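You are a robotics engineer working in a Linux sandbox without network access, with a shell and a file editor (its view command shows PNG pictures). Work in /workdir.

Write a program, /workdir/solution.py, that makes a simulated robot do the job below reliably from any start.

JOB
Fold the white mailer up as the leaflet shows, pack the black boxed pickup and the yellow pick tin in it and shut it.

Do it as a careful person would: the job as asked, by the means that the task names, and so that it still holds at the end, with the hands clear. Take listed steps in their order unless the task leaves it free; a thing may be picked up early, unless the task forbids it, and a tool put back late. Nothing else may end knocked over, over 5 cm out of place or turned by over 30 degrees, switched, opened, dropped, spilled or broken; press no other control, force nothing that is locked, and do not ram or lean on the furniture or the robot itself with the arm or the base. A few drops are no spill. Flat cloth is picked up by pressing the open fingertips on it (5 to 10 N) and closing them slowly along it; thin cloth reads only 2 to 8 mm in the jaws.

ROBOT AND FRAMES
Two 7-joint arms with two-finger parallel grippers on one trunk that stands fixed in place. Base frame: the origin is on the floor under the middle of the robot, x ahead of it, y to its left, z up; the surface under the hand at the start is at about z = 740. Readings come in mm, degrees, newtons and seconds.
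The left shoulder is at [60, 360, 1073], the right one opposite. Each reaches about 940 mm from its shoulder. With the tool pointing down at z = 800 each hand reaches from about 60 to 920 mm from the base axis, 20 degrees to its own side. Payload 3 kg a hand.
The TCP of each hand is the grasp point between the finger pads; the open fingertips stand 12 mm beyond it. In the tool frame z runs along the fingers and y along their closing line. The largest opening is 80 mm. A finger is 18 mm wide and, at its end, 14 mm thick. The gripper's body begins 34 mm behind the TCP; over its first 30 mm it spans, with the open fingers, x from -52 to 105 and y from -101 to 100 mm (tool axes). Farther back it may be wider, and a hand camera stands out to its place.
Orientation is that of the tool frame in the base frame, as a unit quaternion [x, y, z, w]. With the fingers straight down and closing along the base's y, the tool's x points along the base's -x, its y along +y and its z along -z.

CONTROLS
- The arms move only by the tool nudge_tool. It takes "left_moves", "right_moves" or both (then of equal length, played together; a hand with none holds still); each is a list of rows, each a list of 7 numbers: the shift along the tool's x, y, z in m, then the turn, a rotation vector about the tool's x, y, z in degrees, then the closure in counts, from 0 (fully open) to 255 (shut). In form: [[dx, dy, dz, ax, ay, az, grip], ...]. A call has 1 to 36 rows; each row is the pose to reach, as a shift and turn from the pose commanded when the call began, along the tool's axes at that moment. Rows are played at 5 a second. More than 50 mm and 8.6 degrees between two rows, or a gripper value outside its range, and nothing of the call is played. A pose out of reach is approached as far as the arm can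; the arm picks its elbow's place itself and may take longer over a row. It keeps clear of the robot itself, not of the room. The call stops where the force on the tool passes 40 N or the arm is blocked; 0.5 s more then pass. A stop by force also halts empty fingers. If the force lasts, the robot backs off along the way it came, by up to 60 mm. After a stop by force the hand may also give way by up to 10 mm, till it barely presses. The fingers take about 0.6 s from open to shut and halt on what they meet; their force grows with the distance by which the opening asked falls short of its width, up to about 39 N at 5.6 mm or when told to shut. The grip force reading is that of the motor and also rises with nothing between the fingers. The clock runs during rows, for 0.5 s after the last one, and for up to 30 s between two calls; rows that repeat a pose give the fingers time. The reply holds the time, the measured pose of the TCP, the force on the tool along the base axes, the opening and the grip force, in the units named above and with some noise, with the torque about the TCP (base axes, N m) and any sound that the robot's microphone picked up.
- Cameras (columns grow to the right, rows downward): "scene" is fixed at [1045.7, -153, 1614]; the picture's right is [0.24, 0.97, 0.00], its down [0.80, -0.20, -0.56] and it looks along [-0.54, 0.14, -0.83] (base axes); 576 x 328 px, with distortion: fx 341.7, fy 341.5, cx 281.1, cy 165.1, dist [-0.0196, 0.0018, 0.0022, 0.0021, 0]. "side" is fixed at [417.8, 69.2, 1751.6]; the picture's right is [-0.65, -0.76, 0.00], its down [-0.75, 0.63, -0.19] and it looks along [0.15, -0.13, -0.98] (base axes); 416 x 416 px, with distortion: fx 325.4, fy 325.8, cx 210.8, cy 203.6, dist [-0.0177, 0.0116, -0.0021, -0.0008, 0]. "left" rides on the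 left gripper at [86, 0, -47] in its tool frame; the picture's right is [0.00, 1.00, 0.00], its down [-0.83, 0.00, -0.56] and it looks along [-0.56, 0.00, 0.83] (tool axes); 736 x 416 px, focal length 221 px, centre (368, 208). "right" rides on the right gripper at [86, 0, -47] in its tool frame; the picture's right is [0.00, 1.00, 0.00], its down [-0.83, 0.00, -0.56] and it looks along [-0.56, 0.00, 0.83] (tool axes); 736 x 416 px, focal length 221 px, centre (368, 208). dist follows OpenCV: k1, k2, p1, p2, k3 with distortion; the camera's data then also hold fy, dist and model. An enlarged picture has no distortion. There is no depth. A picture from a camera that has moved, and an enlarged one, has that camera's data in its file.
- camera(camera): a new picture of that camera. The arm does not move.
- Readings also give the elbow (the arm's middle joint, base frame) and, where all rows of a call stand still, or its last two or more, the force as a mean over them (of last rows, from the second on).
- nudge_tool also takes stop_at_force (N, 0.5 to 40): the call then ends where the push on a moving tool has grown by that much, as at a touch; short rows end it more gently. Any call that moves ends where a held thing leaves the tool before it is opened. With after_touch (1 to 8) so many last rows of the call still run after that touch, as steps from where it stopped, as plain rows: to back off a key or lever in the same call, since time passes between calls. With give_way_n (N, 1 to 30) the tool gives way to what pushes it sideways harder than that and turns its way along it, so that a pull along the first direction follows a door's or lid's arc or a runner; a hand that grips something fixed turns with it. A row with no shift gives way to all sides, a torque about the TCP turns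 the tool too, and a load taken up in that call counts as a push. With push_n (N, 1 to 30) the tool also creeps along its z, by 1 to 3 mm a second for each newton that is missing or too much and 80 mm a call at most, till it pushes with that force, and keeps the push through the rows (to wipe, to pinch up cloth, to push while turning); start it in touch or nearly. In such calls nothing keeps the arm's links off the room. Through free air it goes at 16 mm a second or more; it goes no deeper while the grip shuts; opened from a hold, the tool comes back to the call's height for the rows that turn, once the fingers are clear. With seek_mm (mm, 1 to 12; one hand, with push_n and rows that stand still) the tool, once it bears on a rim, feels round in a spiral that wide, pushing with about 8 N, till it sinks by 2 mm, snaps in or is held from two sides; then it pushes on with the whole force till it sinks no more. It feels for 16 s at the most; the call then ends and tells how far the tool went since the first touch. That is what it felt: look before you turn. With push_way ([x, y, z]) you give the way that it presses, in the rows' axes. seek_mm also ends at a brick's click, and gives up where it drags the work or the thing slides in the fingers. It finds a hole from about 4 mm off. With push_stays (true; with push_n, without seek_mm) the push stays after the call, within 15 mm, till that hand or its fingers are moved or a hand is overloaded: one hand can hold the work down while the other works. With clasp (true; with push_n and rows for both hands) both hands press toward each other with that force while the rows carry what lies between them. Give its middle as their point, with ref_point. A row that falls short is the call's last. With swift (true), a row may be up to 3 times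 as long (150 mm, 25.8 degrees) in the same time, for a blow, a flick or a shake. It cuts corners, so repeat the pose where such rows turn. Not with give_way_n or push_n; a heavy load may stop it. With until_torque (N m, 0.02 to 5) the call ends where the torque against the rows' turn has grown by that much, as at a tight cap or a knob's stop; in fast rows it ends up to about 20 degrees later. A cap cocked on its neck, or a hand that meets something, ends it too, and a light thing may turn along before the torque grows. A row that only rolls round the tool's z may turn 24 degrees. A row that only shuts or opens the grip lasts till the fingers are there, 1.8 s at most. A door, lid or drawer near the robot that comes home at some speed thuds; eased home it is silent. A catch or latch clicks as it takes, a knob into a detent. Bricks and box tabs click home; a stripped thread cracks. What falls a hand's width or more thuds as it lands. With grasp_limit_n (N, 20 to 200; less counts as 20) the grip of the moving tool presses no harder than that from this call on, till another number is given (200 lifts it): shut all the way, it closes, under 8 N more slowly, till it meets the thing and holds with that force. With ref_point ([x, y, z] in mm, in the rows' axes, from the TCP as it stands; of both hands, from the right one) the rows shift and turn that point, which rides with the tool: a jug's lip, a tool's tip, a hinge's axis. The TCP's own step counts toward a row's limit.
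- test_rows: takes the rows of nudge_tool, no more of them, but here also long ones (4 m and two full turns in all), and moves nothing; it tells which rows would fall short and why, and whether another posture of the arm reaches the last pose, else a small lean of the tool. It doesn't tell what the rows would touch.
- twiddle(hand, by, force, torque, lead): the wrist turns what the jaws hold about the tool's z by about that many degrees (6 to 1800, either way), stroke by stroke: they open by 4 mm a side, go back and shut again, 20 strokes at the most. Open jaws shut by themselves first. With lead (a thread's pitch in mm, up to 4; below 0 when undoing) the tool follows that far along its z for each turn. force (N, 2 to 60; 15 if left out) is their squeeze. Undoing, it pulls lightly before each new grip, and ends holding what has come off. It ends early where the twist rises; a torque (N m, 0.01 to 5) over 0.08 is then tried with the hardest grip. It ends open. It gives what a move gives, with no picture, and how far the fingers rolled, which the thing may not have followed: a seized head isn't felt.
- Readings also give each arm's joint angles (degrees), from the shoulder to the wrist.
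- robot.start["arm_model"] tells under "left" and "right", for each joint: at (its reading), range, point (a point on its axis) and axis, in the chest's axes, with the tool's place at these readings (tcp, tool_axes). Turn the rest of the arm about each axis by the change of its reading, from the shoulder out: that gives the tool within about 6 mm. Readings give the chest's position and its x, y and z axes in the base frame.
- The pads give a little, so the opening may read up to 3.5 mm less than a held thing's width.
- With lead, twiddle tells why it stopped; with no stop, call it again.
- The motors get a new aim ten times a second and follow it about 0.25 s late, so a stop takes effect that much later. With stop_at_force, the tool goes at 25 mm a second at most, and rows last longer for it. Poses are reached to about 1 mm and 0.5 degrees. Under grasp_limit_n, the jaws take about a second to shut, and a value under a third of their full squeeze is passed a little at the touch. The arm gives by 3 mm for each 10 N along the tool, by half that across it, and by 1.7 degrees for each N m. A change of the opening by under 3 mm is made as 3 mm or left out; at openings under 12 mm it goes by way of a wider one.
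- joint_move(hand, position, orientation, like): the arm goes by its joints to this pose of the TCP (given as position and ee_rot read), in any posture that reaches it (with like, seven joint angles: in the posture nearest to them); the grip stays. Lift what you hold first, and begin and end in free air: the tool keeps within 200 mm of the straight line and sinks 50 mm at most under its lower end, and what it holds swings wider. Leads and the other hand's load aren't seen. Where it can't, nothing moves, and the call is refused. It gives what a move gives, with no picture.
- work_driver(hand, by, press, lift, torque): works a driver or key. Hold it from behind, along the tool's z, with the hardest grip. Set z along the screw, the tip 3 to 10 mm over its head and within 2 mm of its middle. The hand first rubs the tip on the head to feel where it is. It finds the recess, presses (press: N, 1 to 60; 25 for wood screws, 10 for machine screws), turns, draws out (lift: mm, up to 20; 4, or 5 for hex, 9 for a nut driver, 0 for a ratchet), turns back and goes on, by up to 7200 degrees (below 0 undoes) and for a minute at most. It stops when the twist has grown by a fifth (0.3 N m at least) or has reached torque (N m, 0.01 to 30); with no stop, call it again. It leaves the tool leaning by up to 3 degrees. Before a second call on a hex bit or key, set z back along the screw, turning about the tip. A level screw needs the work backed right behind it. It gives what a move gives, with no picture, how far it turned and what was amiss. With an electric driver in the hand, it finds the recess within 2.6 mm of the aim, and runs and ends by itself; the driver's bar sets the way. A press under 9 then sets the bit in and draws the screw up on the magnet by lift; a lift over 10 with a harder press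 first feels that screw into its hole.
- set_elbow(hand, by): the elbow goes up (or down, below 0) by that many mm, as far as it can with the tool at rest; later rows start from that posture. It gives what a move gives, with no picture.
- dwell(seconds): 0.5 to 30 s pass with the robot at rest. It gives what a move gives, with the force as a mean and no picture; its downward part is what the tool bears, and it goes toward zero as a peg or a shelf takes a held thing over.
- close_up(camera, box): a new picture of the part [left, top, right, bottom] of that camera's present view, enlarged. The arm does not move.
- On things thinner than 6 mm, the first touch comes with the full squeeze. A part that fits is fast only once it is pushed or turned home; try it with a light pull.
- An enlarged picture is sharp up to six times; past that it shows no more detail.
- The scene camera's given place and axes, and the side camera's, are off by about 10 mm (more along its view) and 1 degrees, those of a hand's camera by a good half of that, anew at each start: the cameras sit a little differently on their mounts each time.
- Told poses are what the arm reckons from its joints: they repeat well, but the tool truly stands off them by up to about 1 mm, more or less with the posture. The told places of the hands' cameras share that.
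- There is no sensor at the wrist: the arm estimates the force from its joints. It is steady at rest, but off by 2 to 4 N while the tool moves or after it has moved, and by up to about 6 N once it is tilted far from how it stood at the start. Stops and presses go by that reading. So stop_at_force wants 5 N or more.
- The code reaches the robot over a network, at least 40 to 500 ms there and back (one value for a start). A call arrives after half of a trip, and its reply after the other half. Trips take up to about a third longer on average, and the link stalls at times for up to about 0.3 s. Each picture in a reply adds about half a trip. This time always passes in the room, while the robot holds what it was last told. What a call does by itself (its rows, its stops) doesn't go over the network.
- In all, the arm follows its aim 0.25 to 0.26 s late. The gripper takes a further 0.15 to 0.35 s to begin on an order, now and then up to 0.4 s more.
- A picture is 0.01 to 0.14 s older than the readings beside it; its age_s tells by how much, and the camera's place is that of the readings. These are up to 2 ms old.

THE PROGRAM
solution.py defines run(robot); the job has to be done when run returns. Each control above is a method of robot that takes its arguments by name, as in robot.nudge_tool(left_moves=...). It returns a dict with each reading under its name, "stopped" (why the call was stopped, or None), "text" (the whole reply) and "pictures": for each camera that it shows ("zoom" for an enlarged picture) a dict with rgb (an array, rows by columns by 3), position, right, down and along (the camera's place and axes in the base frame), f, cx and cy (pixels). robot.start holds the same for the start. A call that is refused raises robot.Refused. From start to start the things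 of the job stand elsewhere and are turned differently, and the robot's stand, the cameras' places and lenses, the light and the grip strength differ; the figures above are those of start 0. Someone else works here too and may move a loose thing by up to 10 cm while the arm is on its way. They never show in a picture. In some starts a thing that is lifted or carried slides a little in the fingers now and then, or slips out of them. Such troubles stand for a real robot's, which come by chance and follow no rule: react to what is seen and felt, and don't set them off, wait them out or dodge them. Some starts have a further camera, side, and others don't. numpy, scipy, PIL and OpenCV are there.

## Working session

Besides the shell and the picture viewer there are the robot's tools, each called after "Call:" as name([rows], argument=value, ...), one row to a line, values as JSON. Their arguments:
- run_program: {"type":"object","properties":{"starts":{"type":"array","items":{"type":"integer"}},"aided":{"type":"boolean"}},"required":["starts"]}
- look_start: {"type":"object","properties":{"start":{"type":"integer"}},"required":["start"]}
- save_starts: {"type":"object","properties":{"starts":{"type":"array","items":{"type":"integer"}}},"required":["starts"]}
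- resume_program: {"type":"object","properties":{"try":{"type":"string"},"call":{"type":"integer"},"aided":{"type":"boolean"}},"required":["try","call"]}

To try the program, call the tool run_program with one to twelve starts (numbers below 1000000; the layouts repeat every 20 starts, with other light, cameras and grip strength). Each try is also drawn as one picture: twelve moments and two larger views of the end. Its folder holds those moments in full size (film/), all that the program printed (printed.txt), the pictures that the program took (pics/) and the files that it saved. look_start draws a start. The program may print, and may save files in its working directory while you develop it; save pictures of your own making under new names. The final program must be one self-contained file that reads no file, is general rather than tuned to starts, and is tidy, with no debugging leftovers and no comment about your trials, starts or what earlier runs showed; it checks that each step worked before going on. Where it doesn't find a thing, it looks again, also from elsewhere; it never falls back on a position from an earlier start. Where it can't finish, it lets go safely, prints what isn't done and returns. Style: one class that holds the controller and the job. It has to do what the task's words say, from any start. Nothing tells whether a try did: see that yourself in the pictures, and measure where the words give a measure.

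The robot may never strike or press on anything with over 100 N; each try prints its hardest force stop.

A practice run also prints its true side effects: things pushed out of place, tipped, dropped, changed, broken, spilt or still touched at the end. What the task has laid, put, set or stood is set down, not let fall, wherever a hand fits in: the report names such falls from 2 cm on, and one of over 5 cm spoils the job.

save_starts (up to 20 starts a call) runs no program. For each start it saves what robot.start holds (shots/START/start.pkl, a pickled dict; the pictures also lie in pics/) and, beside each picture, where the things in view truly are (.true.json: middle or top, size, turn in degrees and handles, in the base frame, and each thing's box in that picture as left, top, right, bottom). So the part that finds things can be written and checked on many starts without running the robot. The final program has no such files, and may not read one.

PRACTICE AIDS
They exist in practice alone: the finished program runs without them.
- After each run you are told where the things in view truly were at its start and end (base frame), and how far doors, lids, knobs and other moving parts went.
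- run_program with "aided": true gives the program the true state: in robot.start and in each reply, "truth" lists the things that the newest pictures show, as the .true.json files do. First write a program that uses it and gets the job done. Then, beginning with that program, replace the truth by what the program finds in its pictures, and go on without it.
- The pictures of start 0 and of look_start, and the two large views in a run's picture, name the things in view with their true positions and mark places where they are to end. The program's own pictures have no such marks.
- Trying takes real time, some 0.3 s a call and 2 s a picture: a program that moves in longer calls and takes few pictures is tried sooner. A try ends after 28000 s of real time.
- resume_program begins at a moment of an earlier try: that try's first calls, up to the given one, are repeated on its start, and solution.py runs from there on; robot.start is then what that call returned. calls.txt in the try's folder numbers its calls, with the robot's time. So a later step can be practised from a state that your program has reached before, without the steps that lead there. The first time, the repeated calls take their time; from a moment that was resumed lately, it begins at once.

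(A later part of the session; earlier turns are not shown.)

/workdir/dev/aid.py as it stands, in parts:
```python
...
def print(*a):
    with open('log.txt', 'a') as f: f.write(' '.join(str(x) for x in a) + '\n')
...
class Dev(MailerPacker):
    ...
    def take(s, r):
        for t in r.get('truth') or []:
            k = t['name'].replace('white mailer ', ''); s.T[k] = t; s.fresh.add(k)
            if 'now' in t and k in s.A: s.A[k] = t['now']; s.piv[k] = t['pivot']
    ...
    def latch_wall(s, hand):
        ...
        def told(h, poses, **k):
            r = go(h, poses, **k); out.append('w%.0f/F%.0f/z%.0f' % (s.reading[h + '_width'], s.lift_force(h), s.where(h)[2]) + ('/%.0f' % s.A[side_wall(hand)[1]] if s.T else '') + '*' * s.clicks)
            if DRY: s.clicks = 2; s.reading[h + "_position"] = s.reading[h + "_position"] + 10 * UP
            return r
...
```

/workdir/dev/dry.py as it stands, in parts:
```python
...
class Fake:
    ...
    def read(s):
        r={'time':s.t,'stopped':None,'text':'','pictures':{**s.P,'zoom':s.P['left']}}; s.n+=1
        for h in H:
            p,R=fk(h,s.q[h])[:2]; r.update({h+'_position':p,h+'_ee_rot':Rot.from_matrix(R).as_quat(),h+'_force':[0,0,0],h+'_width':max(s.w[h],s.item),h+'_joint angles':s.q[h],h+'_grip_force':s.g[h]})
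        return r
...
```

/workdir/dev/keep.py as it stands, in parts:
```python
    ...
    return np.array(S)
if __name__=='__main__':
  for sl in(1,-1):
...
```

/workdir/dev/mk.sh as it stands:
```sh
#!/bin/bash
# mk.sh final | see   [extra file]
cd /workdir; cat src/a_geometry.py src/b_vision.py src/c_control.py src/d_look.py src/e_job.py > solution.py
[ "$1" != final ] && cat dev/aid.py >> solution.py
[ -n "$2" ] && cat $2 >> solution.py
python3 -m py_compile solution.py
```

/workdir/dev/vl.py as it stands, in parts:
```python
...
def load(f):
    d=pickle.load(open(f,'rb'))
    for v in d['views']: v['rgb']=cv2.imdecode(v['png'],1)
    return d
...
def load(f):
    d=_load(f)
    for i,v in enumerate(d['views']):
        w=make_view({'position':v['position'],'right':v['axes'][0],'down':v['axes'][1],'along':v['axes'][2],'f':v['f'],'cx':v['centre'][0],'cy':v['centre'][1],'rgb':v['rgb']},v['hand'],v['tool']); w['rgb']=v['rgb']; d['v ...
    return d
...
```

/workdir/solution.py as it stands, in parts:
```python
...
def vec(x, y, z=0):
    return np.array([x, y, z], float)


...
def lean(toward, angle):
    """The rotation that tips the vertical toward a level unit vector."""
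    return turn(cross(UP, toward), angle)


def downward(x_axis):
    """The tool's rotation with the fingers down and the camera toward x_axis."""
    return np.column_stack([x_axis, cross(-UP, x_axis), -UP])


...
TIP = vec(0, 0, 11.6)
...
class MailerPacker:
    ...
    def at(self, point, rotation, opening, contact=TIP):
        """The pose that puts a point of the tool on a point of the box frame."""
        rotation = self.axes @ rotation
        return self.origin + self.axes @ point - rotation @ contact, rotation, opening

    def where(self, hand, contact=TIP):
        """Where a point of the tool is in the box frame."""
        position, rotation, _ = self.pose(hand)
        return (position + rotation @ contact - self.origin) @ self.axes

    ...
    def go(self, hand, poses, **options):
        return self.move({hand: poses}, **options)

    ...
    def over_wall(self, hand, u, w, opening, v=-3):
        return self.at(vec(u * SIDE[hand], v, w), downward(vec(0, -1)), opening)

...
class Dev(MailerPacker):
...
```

```bash
cd /workdir && sed -n 1,290p src/e_job.py
```

```text
    # ------------------------------------------------------------ holding and sliding the card

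    def hold_flat(self, hand, point, x_axis, opening, force, partner):
        """Pin flat card to the table with both fingertips."""
        pose = partial(self.at, rotation=downward(x_axis), opening=opening)
        self.enter([(hand, [pose(point + (CARD + 10) * UP)])], partner=partner)
        self.touch(hand, pose(point + (CARD - 3) * UP), 6)
        self.bear_down(hand, force)

    def hold_flap(self, hand, partner):
        """Pin the flat side flap on the hand's own side."""
        self.hold_flat(hand, vec(188 * SIDE[hand], 0), vec(SIDE[hand], 0), 68, 14.5, [partner])

    def hold_front_wall(self, hand, offset, partner):
        """Pinch the standing front wall upright, `offset` from its middle, and press the box down."""
        side, lean_out = SIDE[hand], -54 - 40 * cos(self.angles["front wall"])

        def pose(v, w, opening):
            return self.at(vec(offset * side, v, w), downward(vec(side, 0)), opening)

        self.enter([(hand, [pose(lean_out, 75, 36), pose(lean_out, 36, 36)])], partner=[partner])
        self.pinching.add(hand)
        self.go(hand, [pose(lean_out, 36, 36)] + [pose(-55, 36, 36)] * 2, step=10)
        self.go(hand, [pose(-55, 36, 0)] * 6)
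        if self.reading[hand + "_width"] > 6:
            raise RuntimeError("the fingers caught more than the front wall")
        self.bear_down(hand, 10)
        self.angles["front wall"] = 89

    def slide_way(self, goal, bend=1):
        """(origin, axes) of the blank on its way to lie square at goal, short of the leaflet."""
        card, way = card_points(self.angles, np.zeros(3), np.eye(3)), []
        for share in np.linspace(0, 1, 7):
            axes = turn(UP, self.yaw + (-90 - self.yaw) * share)
            origin = self.origin + (goal - self.origin) * [share, share ** bend, 0]
            if share:
                origin[0] = min(origin[0], self.far - 6 - (card @ axes[0]).max())
            way.append((origin, axes))
        return way

    def plan_slide(self, x):
        """The goal at this x, and the bend of the way there, that keep clearest of the items."""
        rim, items = card_points(self.angles, np.zeros(3), np.eye(3))[:len(RIM):2, :2], self.item_points()

        def merit(plan):
            goal, bend = plan
            gaps = [np.linalg.norm(((items - origin) @ axes)[:, None, :2] - rim, axis=2).min(initial=99)
                    for origin, axes in self.slide_way(goal, bend)[1:]]
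            return (min(min(gaps) + 30, gaps[-1], 60) - abs(bend - 1)
                    - 0.1 * abs(goal[1] - interp(x, [465, 510], [-20, -90])) - 0.02 * abs(goal[1] - self.origin[1]))

        return max(((vec(x, y, TABLE), bend) for y in range(-200, 121, 10) for bend in (1, 0.5, 2)), key=merit)

    def slide(self, goal, bend):
        """Slide the blank with a hand on each side flap."""
        way, paths = self.slide_way(goal, bend), {}
        for hand in HANDS:
            spot = vec(182 * SIDE[hand], 0, CARD) + TIP
            ways = [(hand, [(origin + axes @ spot + 8 * UP * (i == 0), axes @ downward(x_axis), 0)
                            for i, (origin, axes) in enumerate(way)])
                    for x_axis in (vec(SIDE[hand], 0), vec(0, 1), vec(0, -1))]
            path = ways[self.enter(ways)][1]
            self.touch(hand, (path[0][0] - 11 * UP, *path[0][1:]), 6)
            error = (self.pose(hand)[0][2] - path[1][0][2]) * UP
            paths[hand] = [(position + error, rotation, 0) for position, rotation, _ in path[1:] + path[-1:]]
        self.move(paths, step=2.8, turn_step=3, push_n=8)
        self.origin, self.yaw = way[-1][0], -90
        self.move({hand: [(p + 14 * UP, r, 0)] * 3 for hand, (p, r, _) in self.sent.items()}, step=5)

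    def bring_to(self, x, tolerance):
        goal, bend = self.plan_slide(x)
        self.achieve("the blank is not in a place to work on it", partial(self.slide, goal, bend), self.look,
                     lambda slack: (abs(self.origin[0] - x) < tolerance * (1 + 2 * slack)
                                    and abs(self.origin[1] - goal[1]) < 12 + 15 * slack
                                    and abs(self.yaw + 90) < 4 + 4 * slack), tries=8)

    # ------------------------------------------------------------ folding

    def curl(self, name, behind, angle, press):
        """Raise the edge of a flat end flap, so that a finger can get behind it later.

        One finger presses just behind the crease, the other closes on the flap's
        edge, and the hand tips over by `angle`.
        """
        _, crease, out, outline = PANELS[name]
        length = (np.array(outline) @ out[:2]).max() - crease
        snug = length * cos(self.angles[name]) + behind - 13
        wide, tight = snug + 10, snug - 3.8
        dip = -np.degrees(2.3 / snug)
        level = dip + 1.7 * press * snug / 2000

        def tipped(way, point, tip, width, opening=None):
            return self.at(point + FINGER * sin(max(0, -tip)) * UP,
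                           lean(-out, tip) @ downward(way * cross(UP, out)), opening or width,
                           TIP - vec(0, way * (width / 2 + FINGER)))

        heel = (crease - behind - 5.5) * out + CARD * UP
        options = [(hand, way) for way in (1, -1) for hand in HANDS]
        hand, way = options[self.enter([(h, [tipped(w, heel + 8 * UP, 0, wide), tipped(w, heel, angle, wide)])
                                        for h, w in options])]
        pose, go = partial(tipped, way), partial(self.go, hand)
        go([pose(heel + 8 * UP, 0, wide)] * 2)
        unloaded = self.lift_force(hand)
        self.touch(hand, pose(heel - 2 * UP, 0, wide), 5)
        heel[2] = self.where(hand, TIP - vec(0, way * (wide / 2 + FINGER)))[2]
        go([pose(heel - UP, 0.8 * dip, wide)] * 2 + [pose(heel - UP, 0.8 * dip, wide, snug)] * 5, step=2)
        heel += 5 * out
        go([pose(heel - 5 * UP, level, snug)] * 3, step=1.5)
        depth = 5 * np.clip(press / max(self.lift_force(hand) - unloaded, 1), 0.8, 2.2) * UP
        go([pose(heel - depth, level, snug)] * 2 + [pose(heel - depth, level, snug, tight)] * 5, step=1.5)
        heel += 1.9 * out
        ease = 4
        if self.reading[hand + "_grip_force"] >= 7:
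            go([pose(heel - depth, 2, tight)], turn_step=1.3)
            go([pose(heel - depth, angle, tight)] * 2, turn_step=2.5)
            self.wait(5)
            ease = 0.45 * angle
            self.angles[name] = 14 + 0.4 * self.angles[name]
        go([pose(heel - 3 * UP, ease, tight)], step=2.5, turn_step=3)
        go([pose(heel + 3 * UP, ease, tight)] + [pose(heel + 3 * UP, ease, tight, tight + 10)] * 4
           + [pose(heel + 22 * UP, ease, tight, tight + 10)], step=4, turn_step=3)
        self.park(hand)

    def curl_end(self, name, behind, first, again):
        """Curl a flap until it stays up; first and again are (angle, press) for flat and for bent card."""
        self.achieve(f"the {name} does not rise from the table",
                     lambda: self.curl(name, behind, *(first if self.angles[name] < 8 else again)),
                     partial(self.look, name), lambda slack: self.angles[name] > 16.5 - 4.5 * slack, tries=9)

    def tuck_edge(self, hinge, angle, load):
        """The tuck flap's edge and slope when a push on that edge has swung a hinge to this angle.

        The creases in between give as springs under the push and under the card's weight.
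        """
        chain = ["front wall", "back wall", "lid", "tuck flap"]
        stiffness, lengths = np.array([11.8, 11.8, 10.8, 10]), np.array([108, 59, 104, 53])
        weights, yields_at = np.array([0.2, 0.066, 0.1, 0.032]), 14.4
        rest, k = np.array([0] + [self.angles[name] for name in chain[1:]], float), chain.index(hinge)
        bends, strain = rest.copy(), angle - rest[k]
        bends[k] = angle
        for _ in range(12):
            slopes = np.cumsum(bends)
            joints = np.r_[0, np.cumsum(lengths * np.exp(1j * np.radians(slopes)))]
            middles = (joints[1:] + joints[:-1]).real / 2
            sag = np.array([weights[i:] @ (middles[i:] - joints[i].real) for i in range(4)]) * np.clip(strain, 0, 1)
            levers = (np.conj(joints[-1] - joints[:-1]) * np.exp(1j * np.radians(max(165, slopes[-1] + 75)))).imag
            moments = levers / levers[k] * (stiffness[k] * min(strain, yields_at) * load + sag[k]) - sag
            bends[k + 1:] = (bends + rest + np.clip(moments / stiffness, -9, 14))[k + 1:] / 2
        return vec(0, joints[-1].real - 54, joints[-1].imag + CARD / 2), slopes[-1]

    def swing_pose(self, hinge, u, angle, load=1, out=0):
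        """Shut fingers behind the tuck flap's edge, which swings the blank about the front or back crease."""
        back = hinge == "back wall"
        rotation = downward(vec(0, -1))
        overlap = self.tuck_edge(hinge, self.angles[hinge] * back, 1)[0][2] - 1.8
        edge, slope = self.tuck_edge(hinge, angle, load)
        overlap = interp(slope, [70, 100], [min(overlap, 25), 22])
        push = interp(edge[2], [25, 80, 130], [2.5, 0.5, -0.5] if back else [2.5, 2, 2])
        point = edge + vec(u, out - push) - overlap * (UP if slope < 90 else vec(0, cos(slope), sin(slope)))
        return self.at(point, rotation, 0, leading_corner(rotation, vec(0, -1)))

    def swing(self, hand, pose, start, end, **options):
        """Follow a swing, slowly while the card leaves the table."""
        angles = [start]
        while angles[-1] != end:
            step = interp(angles[-1], [0, 15, 25], [0.35, 0.8, 2.5])
            angles.append(np.clip(end, angles[-1] - step, angles[-1] + step))
        self.go(hand, [pose(angle, **options) for angle in angles[1:] + [end] * 2])

    def crease_front_wall(self):
        """Start the front wall's fold: pin the wall and swing the rest of the blank up."""
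        pose = partial(self.swing_pose, "front wall", 30)
        way = [pose(0, out=8)] + [pose(angle) for angle in (15, 30, 45)]
        self.hold_flat("left", vec(-35, -72), vec(0, -1), 50, 13, [way])
        self.enter([("right", way)])
        self.go("right", [pose(0)] * 3, step=2)
        self.swing("right", pose, 0, 48)
        self.wait(6)
        self.swing("right", pose, 48, 16, load=0, out=4)
        self.go("right", [pose(14, load=0, out=20)], step=8)
        self.angles["front wall"] = 20
        self.park("right")

    def fold_back_wall(self):
        """Swing the back wall over by the tuck flap, then press it far past upright by the lid's root."""
        pose, start = partial(self.swing_pose, "back wall", -30), self.angles["back wall"]
        rotation, set_in = downward(vec(0, -1)), self.angles["lid"]

        def on_lid(wall, distance, lid):
            frame, shift = panel_frames({"back wall": wall, "lid": lid + set_in})["lid"]
            return self.at(frame @ vec(-30, 113 + distance) + shift, rotation, 0, leading_corner(rotation, vec(0, -1)))

        way = [pose(start, out=8)] + [pose(angle) for angle in np.linspace(start, 140, 5)[1:]]
        self.hold_flap("left", way)
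        self.enter([("right", way)])
        self.go("right", [pose(start)] * 3, step=2)
        self.swing("right", pose, start, 138)
        self.go("right", [on_lid(135, 104, 13), on_lid(133, 70, 11), on_lid(135, 13, 5)], step=8)
        self.go("right", [on_lid(142, 13, 6.8)] * 2 + [on_lid(146.5, 13, 7.9)] * 2, step=2)
        self.wait(12)
        self.go("right", [on_lid(135, 13, 5), on_lid(133, 70, 11), on_lid(130, 104, 13)], step=8)
        self.swing("right", pose, 130, 75, load=0, out=3)
        self.angles.update({"back wall": 86, "lid": max(set_in, 4)})
        self.park("right", vec(0, 10, 30))

    def front_wall_pose(self, angle, out=0):
        """Shut fingers against the outside of the front wall."""
        overlap = interp(angle, [12, 30, 70, 110, 165], [11, 12, 9, 11, 12])
        tilt = interp(angle, [12, 25, 45, 90, 130], [0, 12, 15, 5, 18])
        frame, shift = panel_frames({"front wall": angle})["front wall"]
        along, rotation = -frame[:, 1], lean(vec(0, -1), tilt) @ downward(vec(1, 0))
        rise, share = -rotation[:, 2], interp(angle, [15, 60], [0, 1])
        point = frame @ vec(-62, -112.5) + shift - overlap * (rise if angle < 90 - tilt else along)
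        point += (out - 2) * unit((1 - share) * along - share * frame[:, 2])
        point += rise * max(0, 2.2 + 2 * FINGER * sin(tilt) - point[2])
        return self.at(point, rotation, 0, leading_corner(downward(vec(1, 0)), vec(0, 1)))

    def fold_front_wall(self):
        pose, start = self.front_wall_pose, self.angles["front wall"]
        way = [pose(start, 7), pose(max(start, 90)), pose(140)]
        self.hold_flap("left", way)
        self.enter([("right", way)])
        self.go("right", [pose(start)] * 2, step=2)
        angles = np.r_[span(start, max(start, 48), 4)[1:], span(max(start, 48), 152, 8), 152, 152]
        self.go("right", [pose(angle) for angle in angles])
        self.wait(12)
        self.go("right", [pose(angle) for angle in span(152, 72, 8)])
        self.angles["front wall"] = 87
        self.park("right", vec(0, -10))

    def ear_pose(self, hand, wall, angle, out=0):
        """The inner of the open fingers against the outside of an ear."""
        side, name, stands = SIDE[hand], f"{hand} {wall} ear", self.angles[f"{wall} wall"]
        if wall == "back":
            frame, shift = panel_frames({"back wall": interp(angle, [0, 30], [stands, 85]), name: angle})[name]
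            opening, heading = interp(angle, [0, 40], [80, 50]), interp(angle, [5, 85], [0, 90])
            x_axis = vec(side * cos(heading), -sin(heading))
            rotation = lean(x_axis, interp(angle, [0, 25, 70, 130], [25, 22, 15, 22])) @ downward(x_axis)
            contact = vec(0, np.sign(rotation[:, 1] @ vec(side, 1)) * (opening + FINGER) / 2)
            out += np.abs(frame[:, 2] @ rotation) @ vec(HALF_FINGER, FINGER / 2)
            spot = vec(interp(angle, [0, 10, 85, 145], [128, 128, 119, 123]), interp(angle, [0, 25], [82, 85]))
        else:
            frame, shift = panel_frames({"front wall": stands, name: angle})[name]
            opening, rotation = interp(angle, [40, 120], [20, 44]), downward(vec(0, -1))
            contact = vec(HALF_FINGER * (1 if angle > 90 else -1), -side * rotation[0, 1] * (opening / 2 + FINGER))
            out -= FINGER * sin(min(angle, 0))
            spot = vec(interp(angle, [10, 80, 90, 145], [125, 127, 129, 135]) - 2 * HALF_FINGER * (angle > 90), -82)
        return self.at(frame @ (spot * [side, 1, 0]) + shift - out * frame[:, 2], rotation, opening, TIP + contact)

    def fold_ear(self, hand, wall):
        name, pose = f"{hand} {wall} ear", partial(self.ear_pose, hand, wall)
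        start = self.angles[name] if self.angles[name] > 15 else min(0, self.angles[name])

        def way():
            return [pose(start, 10)] + [pose(angle) for angle in np.linspace(start, 145, 4)[1:]]

        if wall == "back":
            self.hold_flap(OTHER[hand], way())
        else:
            self.hold_front_wall(OTHER[hand], 68, way())
        self.enter([(hand, way())], vec(25 * SIDE[hand], 0))
        self.go(hand, [pose(angle) for angle in [*span(start, 145, 5), 145]], step=5)
        self.wait(8)
        self.go(hand, [pose(angle, 2) for angle in span(145, 75, 11)])
        self.angles[name] = 86
        self.park(hand, vec(12 * SIDE[hand], -25 * (wall == "back")))

    def roll_pose(self, hand, angle, out=0):
        """The inner finger on the end of a side flap that rolls up and over; 255 is the finished wall."""
        side, rotation = SIDE[hand], downward(vec(0, -1))
        first, *rest = [self.angles[name] for name in side_wall(hand)]

        def edge_at(a):
            strained = rest + np.array([8, 7]) * np.clip((a - first) / 14, 0, 1)
            slopes = np.cumsum([min(a, 90), *(strained + (90 - strained) * max(a - 90, 0) / 165)])
            return vec(88 + [59.3, 7, 56.4] @ cos(slopes), -3, CARD / 2 + [59.3, 7, 56.4] @ sin(slopes)), slopes[-1]

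        edge, slope = edge_at(angle)
        overlap = interp(slope, [60, 100, 180, 250], [min(edge_at(first)[0][2] - 1.8, 24), 20, 24, 14])
        point = edge - overlap * (UP if slope < 90 else vec(cos(slope), 0, sin(slope)))
        point += vec(sin(slope), 0, -cos(slope)) * (interp(slope, [60, 90], [0, CARD / 2]) + out * (slope >= 90))
        point[0] += (out - interp(edge[2], [45, 80], [2.3, 0])) * (slope < 90)
        point[0] += FINGER / 2 * interp(slope, [170, 190], [1, -1])
        opening = interp(slope, [47, 147], [12, 80])
        contact = TIP + vec(0, -side * rotation[0, 1] * (opening + FINGER) / 2)
        return self.at(point * [side, 1, 1], rotation, opening, contact), slope

    def over_wall(self, hand, u, w, opening, v=-3):
        return self.at(vec(u * SIDE[hand], v, w), downward(vec(0, -1)), opening)
```

```bash
cd /workdir && sed -n 290,545p src/e_job.py
```

```text
    def roll_wall(self, hand):
        """Roll a side flap up over the ears and down inside, and latch its tabs."""
        first, over = self.angles[f"{hand} outer wall"], partial(self.over_wall, hand)
        away = vec(60 * SIDE[hand], 0)
        if self.wall_stands(hand):
            way = [over(84, 75, 30), over(84, 23, 30)]
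            self.hold_front_wall(OTHER[hand], 68, way)
            self.enter([(hand, way)], away)
            self.go(hand, [over(84, 23, 30), over(84, 23, 20)], step=8)
        else:
            angles = np.r_[span(first, first + 14, 1)[1:], span(first + 14, 255, 3)[1:]]
            stroke = [pose for pose, slope in (self.roll_pose(hand, angle) for angle in angles) if slope < 229]
            start, slope = self.roll_pose(hand, first)
            way = [self.roll_pose(hand, first, 8 if slope < 90 else 14)[0], *stroke[25::20], over(85, 23, 20)]
            self.hold_front_wall(OTHER[hand], 68, way)
            if slope < 60:
                # On its way the hand's body presses the lid forward, which stands the back wall upright.
                self.enter([(hand, [over(178, 75, 12, 125)] + way)], away)
                self.go(hand, [over(178, 75, 12, v) for v in (72, 72, 95)], step=6)
                self.go(hand, [over(245, 75, 12, 95), over(245, 75, 12), way[0]])
            else:
                self.enter([(hand, way)], vec(0, 0, 25))
            self.tabs[hand] = 0
            self.go(hand, [start] * 3, step=2)
            self.go(hand, stroke + stroke[-1:])
            middle = abs(self.where(hand)[0])
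            self.go(hand, [over(interp(opening, [40, 80], [85, middle]), w, opening)
                           for opening, w in [(70, 32), (56, 27), (44, 24), (32, 23)] + [(20, 23)] * 3])
        self.latch_wall(hand)
        self.angles.update(dict.fromkeys(side_wall(hand), 90))
        self.park(hand)

    def latch_wall(self, hand):
        """With the jaws astride the wall, pinch the tabs over their slots and press them home with the palm."""
        over, middle = partial(self.over_wall, hand), 85
        self.clicks = self.tabs[hand]

        def work(*stages):
            top = self.where(hand)[2]
            if top < 11:
                raise RuntimeError("the side wall is not under the hand")
            rows = [over(middle, top - force / 2.5, opening) for opening, force, count in stages for _ in range(count)]
            self.go(hand, rows, step=1.5, tolerant=True)
            self.tabs[hand] = self.clicks
            return self.clicks >= 2

        work((8.5, 4, 6))
        middle = np.clip(abs(self.where(hand)[0]), 81, 89)
        work((8.5, 3, 1), (21, 3, 4), (21, 22, 1))
        for force in (22, 25, 28, 31):
            if (work((21, force, 3)) or work((21, 9, 2), (8.5, 9, 6)) or work((8.5, force, 3))
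                    or work((8.5, 7, 2), (22, 7, 4))):
                break
        work((self.sent[hand][2], 7, 2), (22, 7, 4))
        work((22, 25, 3))
        self.go(hand, [over(middle, 20, 22), over(middle, 80, 22)], step=10)

    def wall_stands(self, hand):
        angles = [self.angles[name] for name in side_wall(hand)]
        return angles[0] > 80 and sum(angles) > 255

    def wing_pose(self, hand, angle, out=0):
        """Shut fingers, reaching in from the side, against the outside of a lid wing."""
        side, name = SIDE[hand], f"{hand} lid wing"
        rotation = lean(vec(side, 0), 70) @ downward(vec(side, 0))
        lid = self.angles["lid"] + interp(angle, [0, 15, 60, 120], [0, 7, 4, -5])
        frame, shift = panel_frames({"back wall": 89, "lid": lid, name: angle})[name]
        out += np.abs(frame[:, 2] @ rotation) @ vec(HALF_FINGER, FINGER)
        spot = vec(side * interp(angle, [60, 140], [115.4, 121.4]), 168)
        return self.at(frame @ spot + shift - out * frame[:, 2], rotation, 0)

    def fold_wing(self, hand):
        name, pose, away = f"{hand} lid wing", partial(self.wing_pose, hand), vec(40 * SIDE[hand], 0)
        start = self.angles[name] if self.angles[name] > 15 else 0
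        way = [pose(start, 10)] + [pose(angle) for angle in np.linspace(start, 142, 4)[1:]]
        self.hold_front_wall(OTHER[hand], 30, way)
        self.enter([(hand, way)], away)
        self.go(hand, [pose(angle) for angle in [*span(start, 142, 5), 142]], step=5)
        self.wait(8)
        self.go(hand, [pose(angle, 2) for angle in span(142, 70, 11)])
        self.angles[name] = 85
        self.park(hand, away)

    # ------------------------------------------------------------ packing and shutting

    def grasp_ways(self, name, place):
        """For each way to grip an item: poses over it, on it, lifted, over its place and in the box."""
        (position, yaw), (_, width, height) = self.items[name], ITEM_SIZE[name]
        rotation, shift = lean(vec(0, -1), 8) @ downward(vec(0, -1)), vec(0, -8 * (name == PICKUP))
        ways = []
        for heading in ([yaw - 90, yaw + 90] if name == PICKUP else [-90, -135, -45, -180, 0]):
            axes = turn(UP, heading)
            ways.append([(position + axes @ (shift + w * UP - rotation @ TIP), axes @ rotation, opening)
                         for w, opening in ((70, width + 26), (height - 9, width + 26), (90, 0))]
                        + [self.at(place + shift + w * UP, rotation, 0) for w in (85, 21.5)])
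        return ways

    def pack(self, name, place):
        """Take an item by its upper half and lower it into the box as far as the hand fits."""
        if name not in self.items:
            raise RuntimeError(f"the {name} is not to be seen")
        hand = "left" if self.items[name][0][1] > self.origin[1] else "right"
        ways = self.grasp_ways(name, place)
        hover = ways[self.enter([(hand, way) for way in ways])][0]
        self.locate_items([self.view(hand)], [name])
        ways = [way for way in self.grasp_ways(name, place) if len(fractions(hover, way[0], 25, 20)) == 1]
        if not ways:
            raise RuntimeError(f"the {name} has moved")
        hover, grasp, lifted, above, inside = ways[0]
        self.go(hand, [hover, grasp, grasp], step=10)
        self.go(hand, [(*grasp[:2], 0)] * 8, grasp_limit_n=20)
        self.items.pop(name)
        self.carrying.add(hand)
        front, beside = (above[0] + self.axes @ vec(u, -55, 5) for u in (0, 240 * SIDE[hand] - place[0]))
        for poses in ([], [lifted], [(beside, *above[1:])], [(front, *above[1:]), above]):
            self.go(hand, poses or [self.sent[hand]], step=25)
            if not -5 < self.reading[hand + "_width"] - ITEM_SIZE[name][1] < 4:
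                raise RuntimeError(f"the {name} is not held well")
        self.go(hand, [inside], step=4, stop_at_force=9)
        self.release(hand)
        self.go(hand, [(position, above[1], self.sent[hand][2]) for position in (above[0], front)], step=15)
        self.park(hand)

    def check_packing(self):
        self.look()
        self.look_inside()
        if len(self.packed) < len(ITEM_SIZE):
            self.find_items()

    def shut_pose(self, way, point, tilt, opening, finger):
        """The front (finger 1) or the rear (-1) fingertip on a point, with the hand leaning toward the robot."""
        rotation = downward(vec(way, 0))
        contact = TIP + vec(0, -finger * rotation[1, 1] * opening / 2)
        return self.at(point, lean(vec(0, -1), tilt) @ rotation, opening, contact)

    def lid_spots(self, lid, tuck, distance):
        """The points on the outside of the lid and of the tuck flap at a distance from their crease."""
        frames = panel_frames({"back wall": 90, "lid": lid, "tuck flap": tuck})
        return [frames[name][0] @ vec(0, v) + frames[name][1]
                for name, v in (("lid", 217 - distance), ("tuck flap", 217 + distance))]

    def shut(self):
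        """Fold the tuck flap, hold it to the lid in a wedge, and swing the wedge in behind the front wall."""
        lid, tuck = self.angles["lid"] + self.angles["back wall"] - 90, self.angles["tuck flap"]
        pinched = min(lid + 16, 56)

        def fold(way, stage, up=0):
            edge = self.lid_spots(lid + interp(stage, [0, 0.25], [0, 6]), tuck + stage * (104 - lid - tuck), 53)[1]
            return self.shut_pose(way, edge + vec(0, 7, up - interp(stage, [0.8, 1], [0, 2.5])), 0, 70, 1)

        def wedge(lid_angle, tuck_angle):
            rear, front = self.lid_spots(lid_angle, tuck_angle, 30)
            _, dv, dw = rear - front
            return rear, front, np.degrees(np.arctan2(dw, dv)), np.hypot(dv, dw)

        def close(way, stage, up=0):
            lid_angle = interp(stage, [0, 1, 2, 3, 4, 5, 6], [lid, pinched - 10, pinched - 6, pinched, 66, 69, 90])
            tuck_angle = interp(stage, [0, 1, 2, 3], [max(tuck, 55), 90, 110, 134])
            rear, front, tilt, opening = wedge(lid_angle, tuck_angle)
            if stage < 3:
                _, _, tilt, opening = wedge(pinched, 134)
                return self.shut_pose(way, front + (up + 14 * max(0, cos(lid_angle + tuck_angle - 12))) * UP,
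                                      interp(stage, [0, 3], [-12, tilt]),
                                      interp(stage, [0, 1, 2, 3], [60, 52, 37, opening]), 1)
            stages = [4, 4.5, 5, 6]
            return self.shut_pose(way, rear + up * UP, interp(stage, stages, [tilt, 24, 12, 4]),
                                  interp(stage, stages, [opening, 36, 52, 58]), -1)

        unfolded, options = tuck < 50, [(hand, way) for way in (1, -1) for hand in HANDS]
        ways = [(h, ([fold(w, 0, 8), fold(w, 1)] if unfolded else [close(w, 0, 15)]) + [close(w, s) for s in (3, 4, 6)])
                for h, w in options]
        hand, way = options[self.enter(ways, vec(0, 0, 10))]
        if unfolded:
            self.go(hand, [fold(way, stage) for stage in [*span(0, 1, 0.043), 1, 1]], step=4)
            self.wait(5)
            self.go(hand, [fold(way, stage, 5) for stage in span(1, 0.3, 0.08)] + [close(way, 0, 15)])
        for start, end, step in ((0, 3, 0.085), (3, 3.8, 0.043), (3.8, 4, 0.043), (4, 5, 0.085), (5, 6, 0.085)):
            self.go(hand, [close(way, stage) for stage in [*span(start, end, step), end]], step=4)
            if end < 6 and self.lift_force(hand) > 18:
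                self.go(hand, [close(way, stage) for stage in span(end, 3, 0.07)] + [close(way, 0, 30)], step=4)
                raise RuntimeError("the lid met something")
        self.go(hand, [close(way, 6, -3)] * 2, step=1.5)
        self.wait(8)
        self.go(hand, [close(way, 6, 10), close(way, 6, 70)], step=4)
        self.angles.update({"lid": 90, "tuck flap": 90})
        self.park(hand, vec(0, 0, 30))

    # ------------------------------------------------------------ the job

    def achieve(self, failure, work, check, done, tries=4):
        """Repeat a piece of work until the pictures show its result.

        done(slack) judges the result; slack grows from 0 to 1 as the tries run out.
        """
        for attempt in range(tries):
            if done(max(0, attempt - 1) / (tries - 1)):
                return
            try:
                work()
            except RuntimeError as error:
                print(f"Interrupted: {error}")
            self.free_hands()
            check()
        if not done(1):
            raise RuntimeError(failure)

    def fold(self, name, work, least, *hinges):
        self.achieve(f"the {name} is not folded", work, partial(self.look, name, *hinges),
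                     lambda slack: self.angles[name] > least * (1 - 0.1 * slack))

    def fold_and_pack(self):
        self.survey()
        self.bring_to(max(min(self.far - 323, 465), self.near + 72), 5)
        self.curl_end("tuck flap", 12, (26, 21), (28, 17))
        for hand in HANDS:
            self.curl_end(f"{hand} inner wall", 4.5, (31, 19), (28, 17))
        if self.origin[0] < self.near + 80:
            self.bring_to(self.near + 87, 4)
        self.fold("front wall", self.crease_front_wall, 13)
        self.fold("back wall", self.fold_back_wall, 78, "lid", "tuck flap")
        self.find_items()
        self.bring_to(min(max(465, self.near + 60), self.far - 175), 12)
        self.fold("front wall", self.fold_front_wall, 80)
        for hand in ("right", "left"):
            for wall in ("back", "front"):
                self.fold(f"{hand} {wall} ear", partial(self.fold_ear, hand, wall), 75)
        for hand in HANDS:
            self.achieve(f"the {hand} side wall is not latched", partial(self.roll_wall, hand),
                         partial(self.look, *side_wall(hand)),
                         lambda slack: self.wall_stands(hand) and (self.tabs[hand] >= 2 or slack == 1))
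        self.find_items()
        for name, place in ((TIN, vec(24, -3)), (PICKUP, vec(-28, 3))):
            self.achieve(f"the {name} is not in the box", partial(self.pack, name, place), self.check_packing,
                         lambda slack: name in self.packed, tries=6)
        for hand in HANDS:
            self.fold(f"{hand} lid wing", partial(self.fold_wing, hand), 78)
        self.achieve("the lid is not shut", self.shut, partial(self.look, "lid", "tuck flap"),
                     lambda slack: self.angles["lid"] > 84)

    def run(self):
        try:
            self.fold_and_pack()
        except RuntimeError as error:
            print(f"Not done: {error}.")
            try:
                self.free_hands()
            except RuntimeError as further:
                print(f"The hands are not clear: {further}.")


def run(robot):
    MailerPacker(robot).run()
```

```bash
cd /workdir && ls runs | tail -12; for s in 1 9; do echo "=== $s"; cut -c1-330 runs/092_start$s/log.txt | awk '/^#/{printf "\n%s",$0;next}{printf " |%s",$0}' | tail -14; echo; done; ls runs/092_start1
```

```text
087_start6
088_start6
089_start6
090_start6
091_start1
091_start13
091_start4
091_start9
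092_start1
092_start13
092_start4
092_start9
=== 1
#183 curl right inner wall |  >17 355,-14,-91 LOW=3 RIW=20 q1.00
#201 slide [372.6 -20. ] |  >18 371,-20,-90 LIW=6 RIW=11 q1.00 LIW:13! RIW:16!
#220 crease_front_wall |  >19 357,-34,-102 FW=22 q1.00 ERR [-2.3  1. ] -0.3 LIW:13!
#242 fold_back_wall |  >20 357,-35,-102 FW=20 BW=85 lid=4 LBE=-11 LIW=3 RBE=-5 q0.80 LIW:10! RBE:-11! RIW:16! |  items21 pickup err [ 1.9 -0. ] -2 pick tin err [0.9 3. ] -0
#273 slide [465.   0.] |  >22 462,-3,-91 lid=2 RBE=-11 q0.79 ERR [-2.4  0.6] -0.4 LIW:10! RIW:15!
#293 fold_front_wall |  >23 464,-4,-90 FW=86 LFE=-10 RFE=-10 q0.79 ERR [-2.3  0.5] -0.3 LIW:10! RIW:15!
#313 fold_ear right back |  >24 463,-5,-90 BW=78 TF=25 RBE=86 RLW=3 ROW=3 q0.84 LIW:10! RIW:15!
#332 fold_ear right front |  >25 462,-5,-91 RFE=90 q0.82 ERR [-2.3 -0. ] -0.6 LIW:10! RIW:15!
#353 fold_ear left back |  >26 461,-4,-91 LBE=85 RIW=5 q0.84 LIW:10! RIW:12!
#373 fold_ear left front |  >27 459,-4,-91 lid=-2 LFE=89 q0.82 TF:21! LIW:10! RIW:12!
#394 roll_wall left |    latch w11/F3/z23/52 w21/F13/z19/64 w21/F23/z17/77 w10/F12/z18/69 w10/F25/z18/69 w22/F9/z18/69 w22/F28/z18/69 w10/F12/z18/69 w10/F29/z18/69 w22/F9/z18/69 w22/F31/z18/69 w10/F11/z18/69 w10/F31/z18/69 w22/F9/z18/69 |  >28 456,-3,-91 BW=85 TF=22 LFE=86 LBE=87 LOW=51 LWT=40 LIW=75 RWT=4 q0.76 RIW:12!
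#440 roll_wall left |  STOP 449 row 25 (left hand):  42 N (t |Interrupted: stopped in row 25 (left hand): the force on the tool passed its limit at 42 N (the readings are from after the stop); the commanded pose is now the measured one |  >29 454,-2,-91 LLW=-3 LWT=31 LIW=82 q0.71 ERR [-2.7 -0.1] 0.2 LWT:37! LIW:74! RIW:12!
#461 roll_wall left |  STOP 470 row 33 (left hand):  42 N (t |Interrupted: stopped in row 33 (left hand): the force on the tool passed its limit at 42 N (the readings are from after the stop); the commanded pose is now the measured one |  >30 452,-2,-91 LOW=49 RLW=0 q0.68 ERR [-2.5  0.2] -0.0 LWT:36! LIW:74! RIW:12!
#482 roll_wall left |  STOP 491 row 35 (left hand):  44 N (t |Interrupted: stopped in row 35 (left hand): the force on the tool passed its limit at 44 N (the readings are from after the stop); the commanded pose is now the measured one |  >31 451,-2,-91 LBE=84 q0.69 ERR [-2.8  0.4] -0.4 LWT:36! LIW:74! RIW:12! |Not done: the left side wall is not latched. |END 1345 s cpu 90
=== 9
#124 curl right inner wall |  >10 490,-62,-90 RIW=13 q1.00
#142 curl right inner wall |  >11 489,-61,-90 RIW=21 q1.00
#160 slide [507.5 -90. ] |  >12 507,-90,-90 LIW=12 RIW=13 q1.00
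#179 crease_front_wall |  >13 484,-115,-114 FW=10 BW=5 TF=14 LIW=15 q0.97 BW:1! TF:19!
#201 crease_front_wall |  >14 484,-115,-114 FW=18 TF=18 LIW=13 q0.95 BW:2!
#223 fold_back_wall |  >15 482,-115,-114 FW=21 BW=86 lid=11 TF=22 LBE=-6 LIW=6 RBE=-6 q0.84 LIW:11! |  items16 pickup err [-6.7 -4.5] 2 pick tin err [ 2.3 -0.5] 0
#253 slide [480.5 -50. ] |  >17 481,-53,-90 BW=81 q0.79 LIW:11!
#273 fold_front_wall |  >18 483,-54,-90 FW=86 LFE=-8 RFE=-9 q0.75 LIW:11!
#293 fold_ear right back |  >19 482,-54,-90 BW=77 RBE=84 RLW=35 q0.78 LIW:11! RLW:1!
#312 fold_ear right front |  >20 481,-54,-89 RFE=89 q0.79 LIW:11! RLW:1!
#333 fold_ear left back |  >21 481,-54,-89 LBE=83 RIW=8 q0.77 LIW:11! RLW:1! RIW:12!
#352 fold_ear left front |  >22 478,-53,-89 LFE=90 q0.77 LIW:11! RLW:1! RIW:12!
#373 roll_wall left |  heard: click, click |    latch w9/F-1/z22/57 w21/F9/z19/68 w21/F17/z18/76 w9/F8/z19/69 w9/F20/z19/69 w22/F5/z18/71 w22/F23/z18/73 w9/F7/z18/70 w9/F22/z18/73 w22/F5/z18/74 w22/F21/z17/84** w22/F5/z17/87** w22/F21/z16/89** w22/F-4/z80/88** |  >23 480,-56,-85 FW=89 BW=88 lid=7 TF=18 LFE=95 LLW=-3 LOW=89 LWT=94 LIW=51 q0.81 LFE:90! LBE:90! LWT:88! LIW:92! RLW:1! RIW:12!
#413 roll_wall left
calls.pkl
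calls.txt
film
film.png
log.txt
look001.pkl
look002.pkl
look003.pkl
look004.pkl
look005.pkl
look006.pkl
look007.pkl
look008.pkl
look009.pkl
look010.pkl
look011.pkl
look012.pkl
look013.pkl
look014.pkl
look015.pkl
look016.pkl
look017.pkl
look018.pkl
look019.pkl
look020.pkl
look021.pkl
look022.pkl
look023.pkl
look024.pkl
look025.pkl
look026.pkl
look027.pkl
look028.pkl
look029.pkl
look030.pkl
look031.pkl
pics
printed.txt
solution.py
```

```bash
cd /workdir && cat > dev/cl.py <<'E'
"python3 dev/cl.py run first last hand [hinge prefixes]: per call readings in the box frame"
import sys,pickle,numpy as np
from scipy.spatial.transform import Rotation
np.set_printoptions(precision=1,suppress=True,linewidth=200)
def calls(run):
    out=[]; f=open(f'/workdir/runs/{run}/calls.pkl','rb')
    while True:
        try: out.append(pickle.load(f))
        except EOFError: return out
def short(k): return k if k=='lid' else ''.join(w[0] for w in k.split()).upper()
if __name__=='__main__':
    run,a,b,hand=sys.argv[1],int(sys.argv[2]),int(sys.argv[3]),sys.argv[4]; names=sys.argv[5:]
    for c in calls(run):
        if not a<=c['n']<=b: continue
        r=c['reply']; s=c['state']
        if hand+'_position' not in r: continue
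        Z=Rotation.from_euler('z',s['yaw'],degrees=True).as_matrix(); R=Rotation.from_quat(r[hand+'_ee_rot']).as_matrix()
        p=(np.array(r[hand+'_position'])+R[:,2]*11.6-s['origin'])@Z; F=np.array(r.get(hand+'_force',[0,0,0]))@Z
        T={short(t['name'].replace('white mailer ','')):t for t in r.get('truth') or []}
        print(c['n'],c['control'][:5],''.join(k[0] for k in c['kw'] if 'moves' in k),'p',p,'F',F,'w%.1f g%.1f'%(r[hand+'_width'],r[hand+'_grip_force']),*['%s=%.1f'%(k,T[k]['now']) for k in names if k in T and 'now' in T[k]],'STOP'*bool(r.get('stopped')),*[l for l in r['text'].splitlines() if 'heard' in l])
E
python3 dev/cl.py 092_start1 404 422 left LOW LWT LIW BW FW LBE LFE; python3 dev/cl.py 092_start9 382 400 left LOW LWT LIW BW FW LBE LFE
```

```text
404 nudge l p [-229.7   -2.8    2.3] F [-4.8 -1.1 -0.3] w11.7 g0.0 LOW=0.1 LWT=-1.1 LIW=11.2 BW=87.2 FW=90.0 
405 nudge l p [-130.5   -3.3  104.3] F [-1.5 -1.3  0.9] w46.8 g0.2 LOW=58.4 LWT=15.0 LIW=50.1 BW=86.5 FW=90.0 LBE=85.0 LFE=87.3 
406 nudge l p [-89.1  -3.3  50.9] F [-1.9 -0.8  3.2] w80.1 g0.1 LOW=90.3 LWT=13.5 LIW=101.7 BW=85.9 FW=90.0 LBE=89.8 LFE=89.8 
407 nudge l p [-93.4  -3.1  35.2] F [ 2.1 -1.8  1.5] w80.1 g0.0 LOW=86.3 LWT=12.5 LIW=123.1 BW=85.9 FW=90.0 LBE=88.9 LFE=89.2 
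408 nudge l p [-83.   -3.8  23.6] F [ 2.5 -1.3  0.3] w20.8 g4.8 LOW=90.4 LWT=27.6 LIW=133.3 BW=86.0 FW=89.9 LBE=90.0 LFE=90.0 
409 nudge l p [-86.4  -2.3  22.6] F [-4.2 -0.8  2.9] w10.9 g11.8 LOW=90.5 LWT=51.8 LIW=124.1 BW=86.2 FW=89.9 LBE=90.0 LFE=90.1 
410 nudge l p [-85.9  -2.8  18.6] F [-0.9 -2.  13.3] w21.3 g0.3 LOW=89.3 LWT=64.0 LIW=105.8 BW=86.2 FW=89.7 LBE=89.4 LFE=89.4 
411 nudge l p [-85.1  -2.5  17.4] F [-2.9 -3.6 23. ] w21.3 g0.0 LOW=89.1 LWT=77.2 LIW=92.6 BW=86.2 FW=89.6 LBE=89.4 LFE=89.4 
412 nudge l p [-86.7  -2.6  17.9] F [-4.4 -4.  11.7] w10.4 g6.1 LOW=89.9 LWT=69.3 LIW=109.2 BW=86.2 FW=89.6 LBE=89.5 LFE=89.5 
413 nudge l p [-86.6  -2.5  17.8] F [-6.6 -8.3 25.2] w10.4 g6.1 LOW=89.9 LWT=69.3 LIW=109.2 BW=86.2 FW=89.6 LBE=89.5 LFE=89.5 
414 nudge l p [-86.6  -2.6  17.9] F [-2.6 -4.4  8.9] w22.4 g0.0 LOW=90.0 LWT=69.3 LIW=109.2 BW=86.2 FW=89.6 LBE=89.5 LFE=89.5 
415 nudge l p [-85.9  -2.6  18.1] F [-6.3 -6.4 27.5] w22.4 g0.1 LOW=90.4 LWT=69.2 LIW=109.3 BW=86.2 FW=89.6 LBE=90.1 LFE=90.1 
416 nudge l p [-86.5  -2.5  18. ] F [-4.  -4.7 12.2] w10.4 g5.8 LOW=89.9 LWT=69.3 LIW=109.1 BW=86.2 FW=89.6 LBE=89.5 LFE=89.5 
417 nudge l p [-86.4  -2.4  17.9] F [-6.5 -8.7 28.7] w10.4 g6.1 LOW=90.0 LWT=69.3 LIW=109.2 BW=86.2 FW=89.6 LBE=89.5 LFE=89.5 
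418 nudge l p [-86.4  -2.5  18. ] F [-2.2 -4.1  9.2] w22.4 g0.0 LOW=90.0 LWT=69.4 LIW=109.2 BW=86.2 FW=89.6 LBE=89.5 LFE=89.5 
419 nudge l p [-85.5  -2.4  17.8] F [-6.7 -6.6 31. ] w22.4 g0.0 LOW=90.5 LWT=69.2 LIW=109.2 BW=86.2 FW=89.6 LBE=90.1 LFE=90.1 
420 nudge l p [-86.4  -2.1  18.3] F [-3.6 -2.6 11.2] w10.4 g5.6 LOW=89.9 LWT=69.4 LIW=109.2 BW=86.2 FW=89.6 LBE=89.5 LFE=89.5 
421 nudge l p [-86.4  -2.   18.2] F [-6.5 -6.9 31.1] w10.4 g5.9 LOW=89.9 LWT=69.4 LIW=109.1 BW=86.2 FW=89.6 LBE=89.5 LFE=89.5 
422 nudge l p [-86.4  -2.2  18.3] F [-1.9 -2.   8.7] w22.4 g0.2 LOW=89.9 LWT=69.4 LIW=109.2 BW=86.2 FW=89.6 LBE=89.5 LFE=89.5 
382 nudge l p [-236.1   -2.7    1.8] F [-1.5  0.8 -2.1] w11.9 g0.1 LOW=0.4 LWT=-1.4 LIW=11.1 BW=82.1 FW=91.5 
383 nudge l p [-230.2   -2.7    2. ] F [-5.3  0.5 -2.1] w11.3 g0.0 LOW=0.1 LWT=-1.2 LIW=11.8 BW=82.1 FW=91.2 LBE=82.8 
384 nudge l p [-134.1   -2.7  103.3] F [-1.4  0.8 -1.5] w49.0 g0.1 LOW=57.6 LWT=13.3 LIW=52.5 BW=82.1 FW=90.3 LBE=82.8 LFE=88.4 
385 nudge l p [-89.3  -3.1  51.9] F [-0.9  1.2  0.9] w77.7 g0.0 LOW=90.4 LWT=10.9 LIW=104.3 BW=81.5 FW=90.2 LBE=89.9 LFE=89.9 
386 nudge l p [-94.4  -3.1  36.3] F [ 2.9  1.3 -1.4] w78.0 g0.9 LOW=88.0 LWT=10.0 LIW=125.7 BW=81.5 FW=90.2 LBE=89.0 LFE=89.4 
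387 nudge l p [-86.3  -2.4  23.2] F [-1.   0.3 -2.3] w13.9 g12.9 LOW=90.5 LWT=45.1 LIW=126.2 BW=82.3 FW=89.9 LBE=89.9 LFE=90.2 STOP
388 nudge l p [-85.7  -2.5  23. ] F [ 0.8  0.1 -3. ] w20.3 g1.0 LOW=90.4 LWT=41.6 LIW=124.5 BW=82.3 FW=90.0 LBE=89.8 LFE=89.9 
389 nudge l p [-86.3  -1.9  22.2] F [-2.8  1.8 -0.6] w9.3 g11.9 LOW=90.5 LWT=57.2 LIW=121.6 BW=82.4 FW=90.1 LBE=90.0 LFE=90.0 
390 nudge l p [-85.   -2.7  18.6] F [ 0.3 -1.3  9. ] w21.2 g0.5 LOW=89.3 LWT=68.2 LIW=102.2 BW=82.4 FW=90.2 LBE=89.3 LFE=89.4 
391 nudge l p [-84.6  -2.6  17.8] F [-0.8 -1.6 17.4] w21.2 g0.2 LOW=89.1 LWT=76.3 LIW=94.0 BW=82.4 FW=90.2 LBE=89.3 LFE=89.4 
392 nudge l p [-86.2  -2.5  18.6] F [-1.5 -1.8  8.4] w9.3 g18.1 LOW=90.0 LWT=68.8 LIW=111.2 BW=82.3 FW=90.3 LBE=89.6 LFE=89.6 
393 nudge l p [-86.1  -2.5  18.6] F [-4.2 -6.2 20.5] w9.3 g18.2 LOW=90.2 LWT=68.8 LIW=111.2 BW=82.3 FW=90.1 LBE=89.7 LFE=89.7 
394 nudge l p [-85.7  -2.6  18.4] F [ 0.1 -2.5  4.9] w22.3 g0.7 LOW=90.4 LWT=70.9 LIW=100.4 BW=82.3 FW=90.2 LBE=90.0 LFE=90.0 
395 nudge l p [-85.3  -2.   18.1] F [-3.8 -6.1 23.3] w22.3 g0.1 LOW=90.4 LWT=72.7 LIW=98.5 BW=82.4 FW=90.2 LBE=90.1 LFE=90.0 
396 nudge l p [-86.2  -2.4  18.2] F [-1.4  0.2  7.4] w9.3 g11.8 LOW=90.0 LWT=69.7 LIW=110.3 BW=82.5 FW=90.3 LBE=89.6 LFE=89.6 
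397 nudge l p [-86.2  -2.3  17.8] F [-5.5 -4.9 22. ] w9.3 g11.4 LOW=90.1 LWT=73.3 LIW=106.9 BW=82.5 FW=90.2 LBE=89.7 LFE=89.6 
398 nudge l p [-85.9  -2.4  17.8] F [0.1 1.4 5. ] w22.3 g0.0 LOW=90.1 LWT=74.0 LIW=105.1 BW=82.6 FW=89.9 LBE=89.7 LFE=89.6 
399 nudge l p [-84.8  -2.3  16.6] F [-1.7 -2.6 21.1] w22.3 g0.1 LOW=90.4 LWT=84.5 LIW=95.9 BW=83.4 FW=90.2 LBE=90.0 LFE=90.0  heard: click, click
400 nudge l p [-85.4  -2.5  16.5] F [0.4 1.5 5.2] w22.3 g0.0 LOW=90.1 LWT=86.6 LIW=93.9 BW=85.9 FW=90.0 LBE=89.6 LFE=89.6 
```

```bash
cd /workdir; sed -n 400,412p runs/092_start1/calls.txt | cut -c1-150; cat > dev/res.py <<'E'
"python3 dev/res.py run call < body : builds solution.py that restores the state at that call and runs body(b)"
import sys,pickle,base64,subprocess,textwrap
sys.path.insert(0,'/workdir/dev'); from cl import calls
c=[c for c in calls(sys.argv[1]) if c['n']==int(sys.argv[2])][0]
open('/tmp/extra.py','w').write(f'''
import base64
def run(robot):
    b = Dev(robot); b.__dict__.update(pickle.loads(base64.b64decode({base64.b64encode(pickle.dumps(c['state']))!r}))); b.calls = {c['n']}
    try:
{textwrap.indent(sys.stdin.read(),' '*8)}
    except RuntimeError as e: print('ERROR', e)
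    print('END %.0f' % b.reading['time'])
''')
subprocess.run(['sh','/workdir/dev/mk.sh','see','/tmp/extra.py'])
E
python3 dev/res.py 092_start1 408 <<'E'
hand='left'; side=-1; b.sent[hand]=b.over_wall(hand,85,23,20)
def pose(u,top,force,opening,tilt=0):
    R=lean(vec(-side,0),tilt)@downward(vec(0,-1))
    return b.at(vec(u*side,-3,top+45.6-force/2.5),R,opening,TIP-vec(0,0,45.6))
b.go(hand,[pose(85,23,4,8.5)]*6,step=1.5,tolerant=True)
m=np.clip(abs(b.where(hand)[0]),81,89); top=b.where(hand)[2]
b.go(hand,[pose(m,top,3,8.5)]+[pose(m,top,3,18)]*4+[pose(m,top,20,18)],step=1.5,tolerant=True)
b.go(hand,[pose(m,b.where(hand)[2],20,18)]*3,step=1.5,tolerant=True)
for t in (2,4,5,6,7,8,9,10):
    b.go(hand,[pose(m,b.where(hand)[2],20,18,t)]*2,step=1.5,turn_step=0.5,tolerant=True)
    if b.clicks>=2: break
b.go(hand,[pose(m,b.where(hand)[2],27,18,t)]*3,step=1.5,turn_step=0.5,tolerant=True)
E
```

```text
400 1063.9 s joint_move
401 1066.4 s nudge_tool
402 1069.8 s nudge_tool
403 1073.3 s nudge_tool
404 1075.1 s nudge_tool
405 1083.6 s nudge_tool
406 1091.5 s nudge_tool
407 1093.9 s nudge_tool
408 1096.1 s nudge_tool
409 1098.4 s nudge_tool
410 1102.1 s nudge_tool
411 1103.8 s nudge_tool
412 1106.8 s nudge_tool
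```

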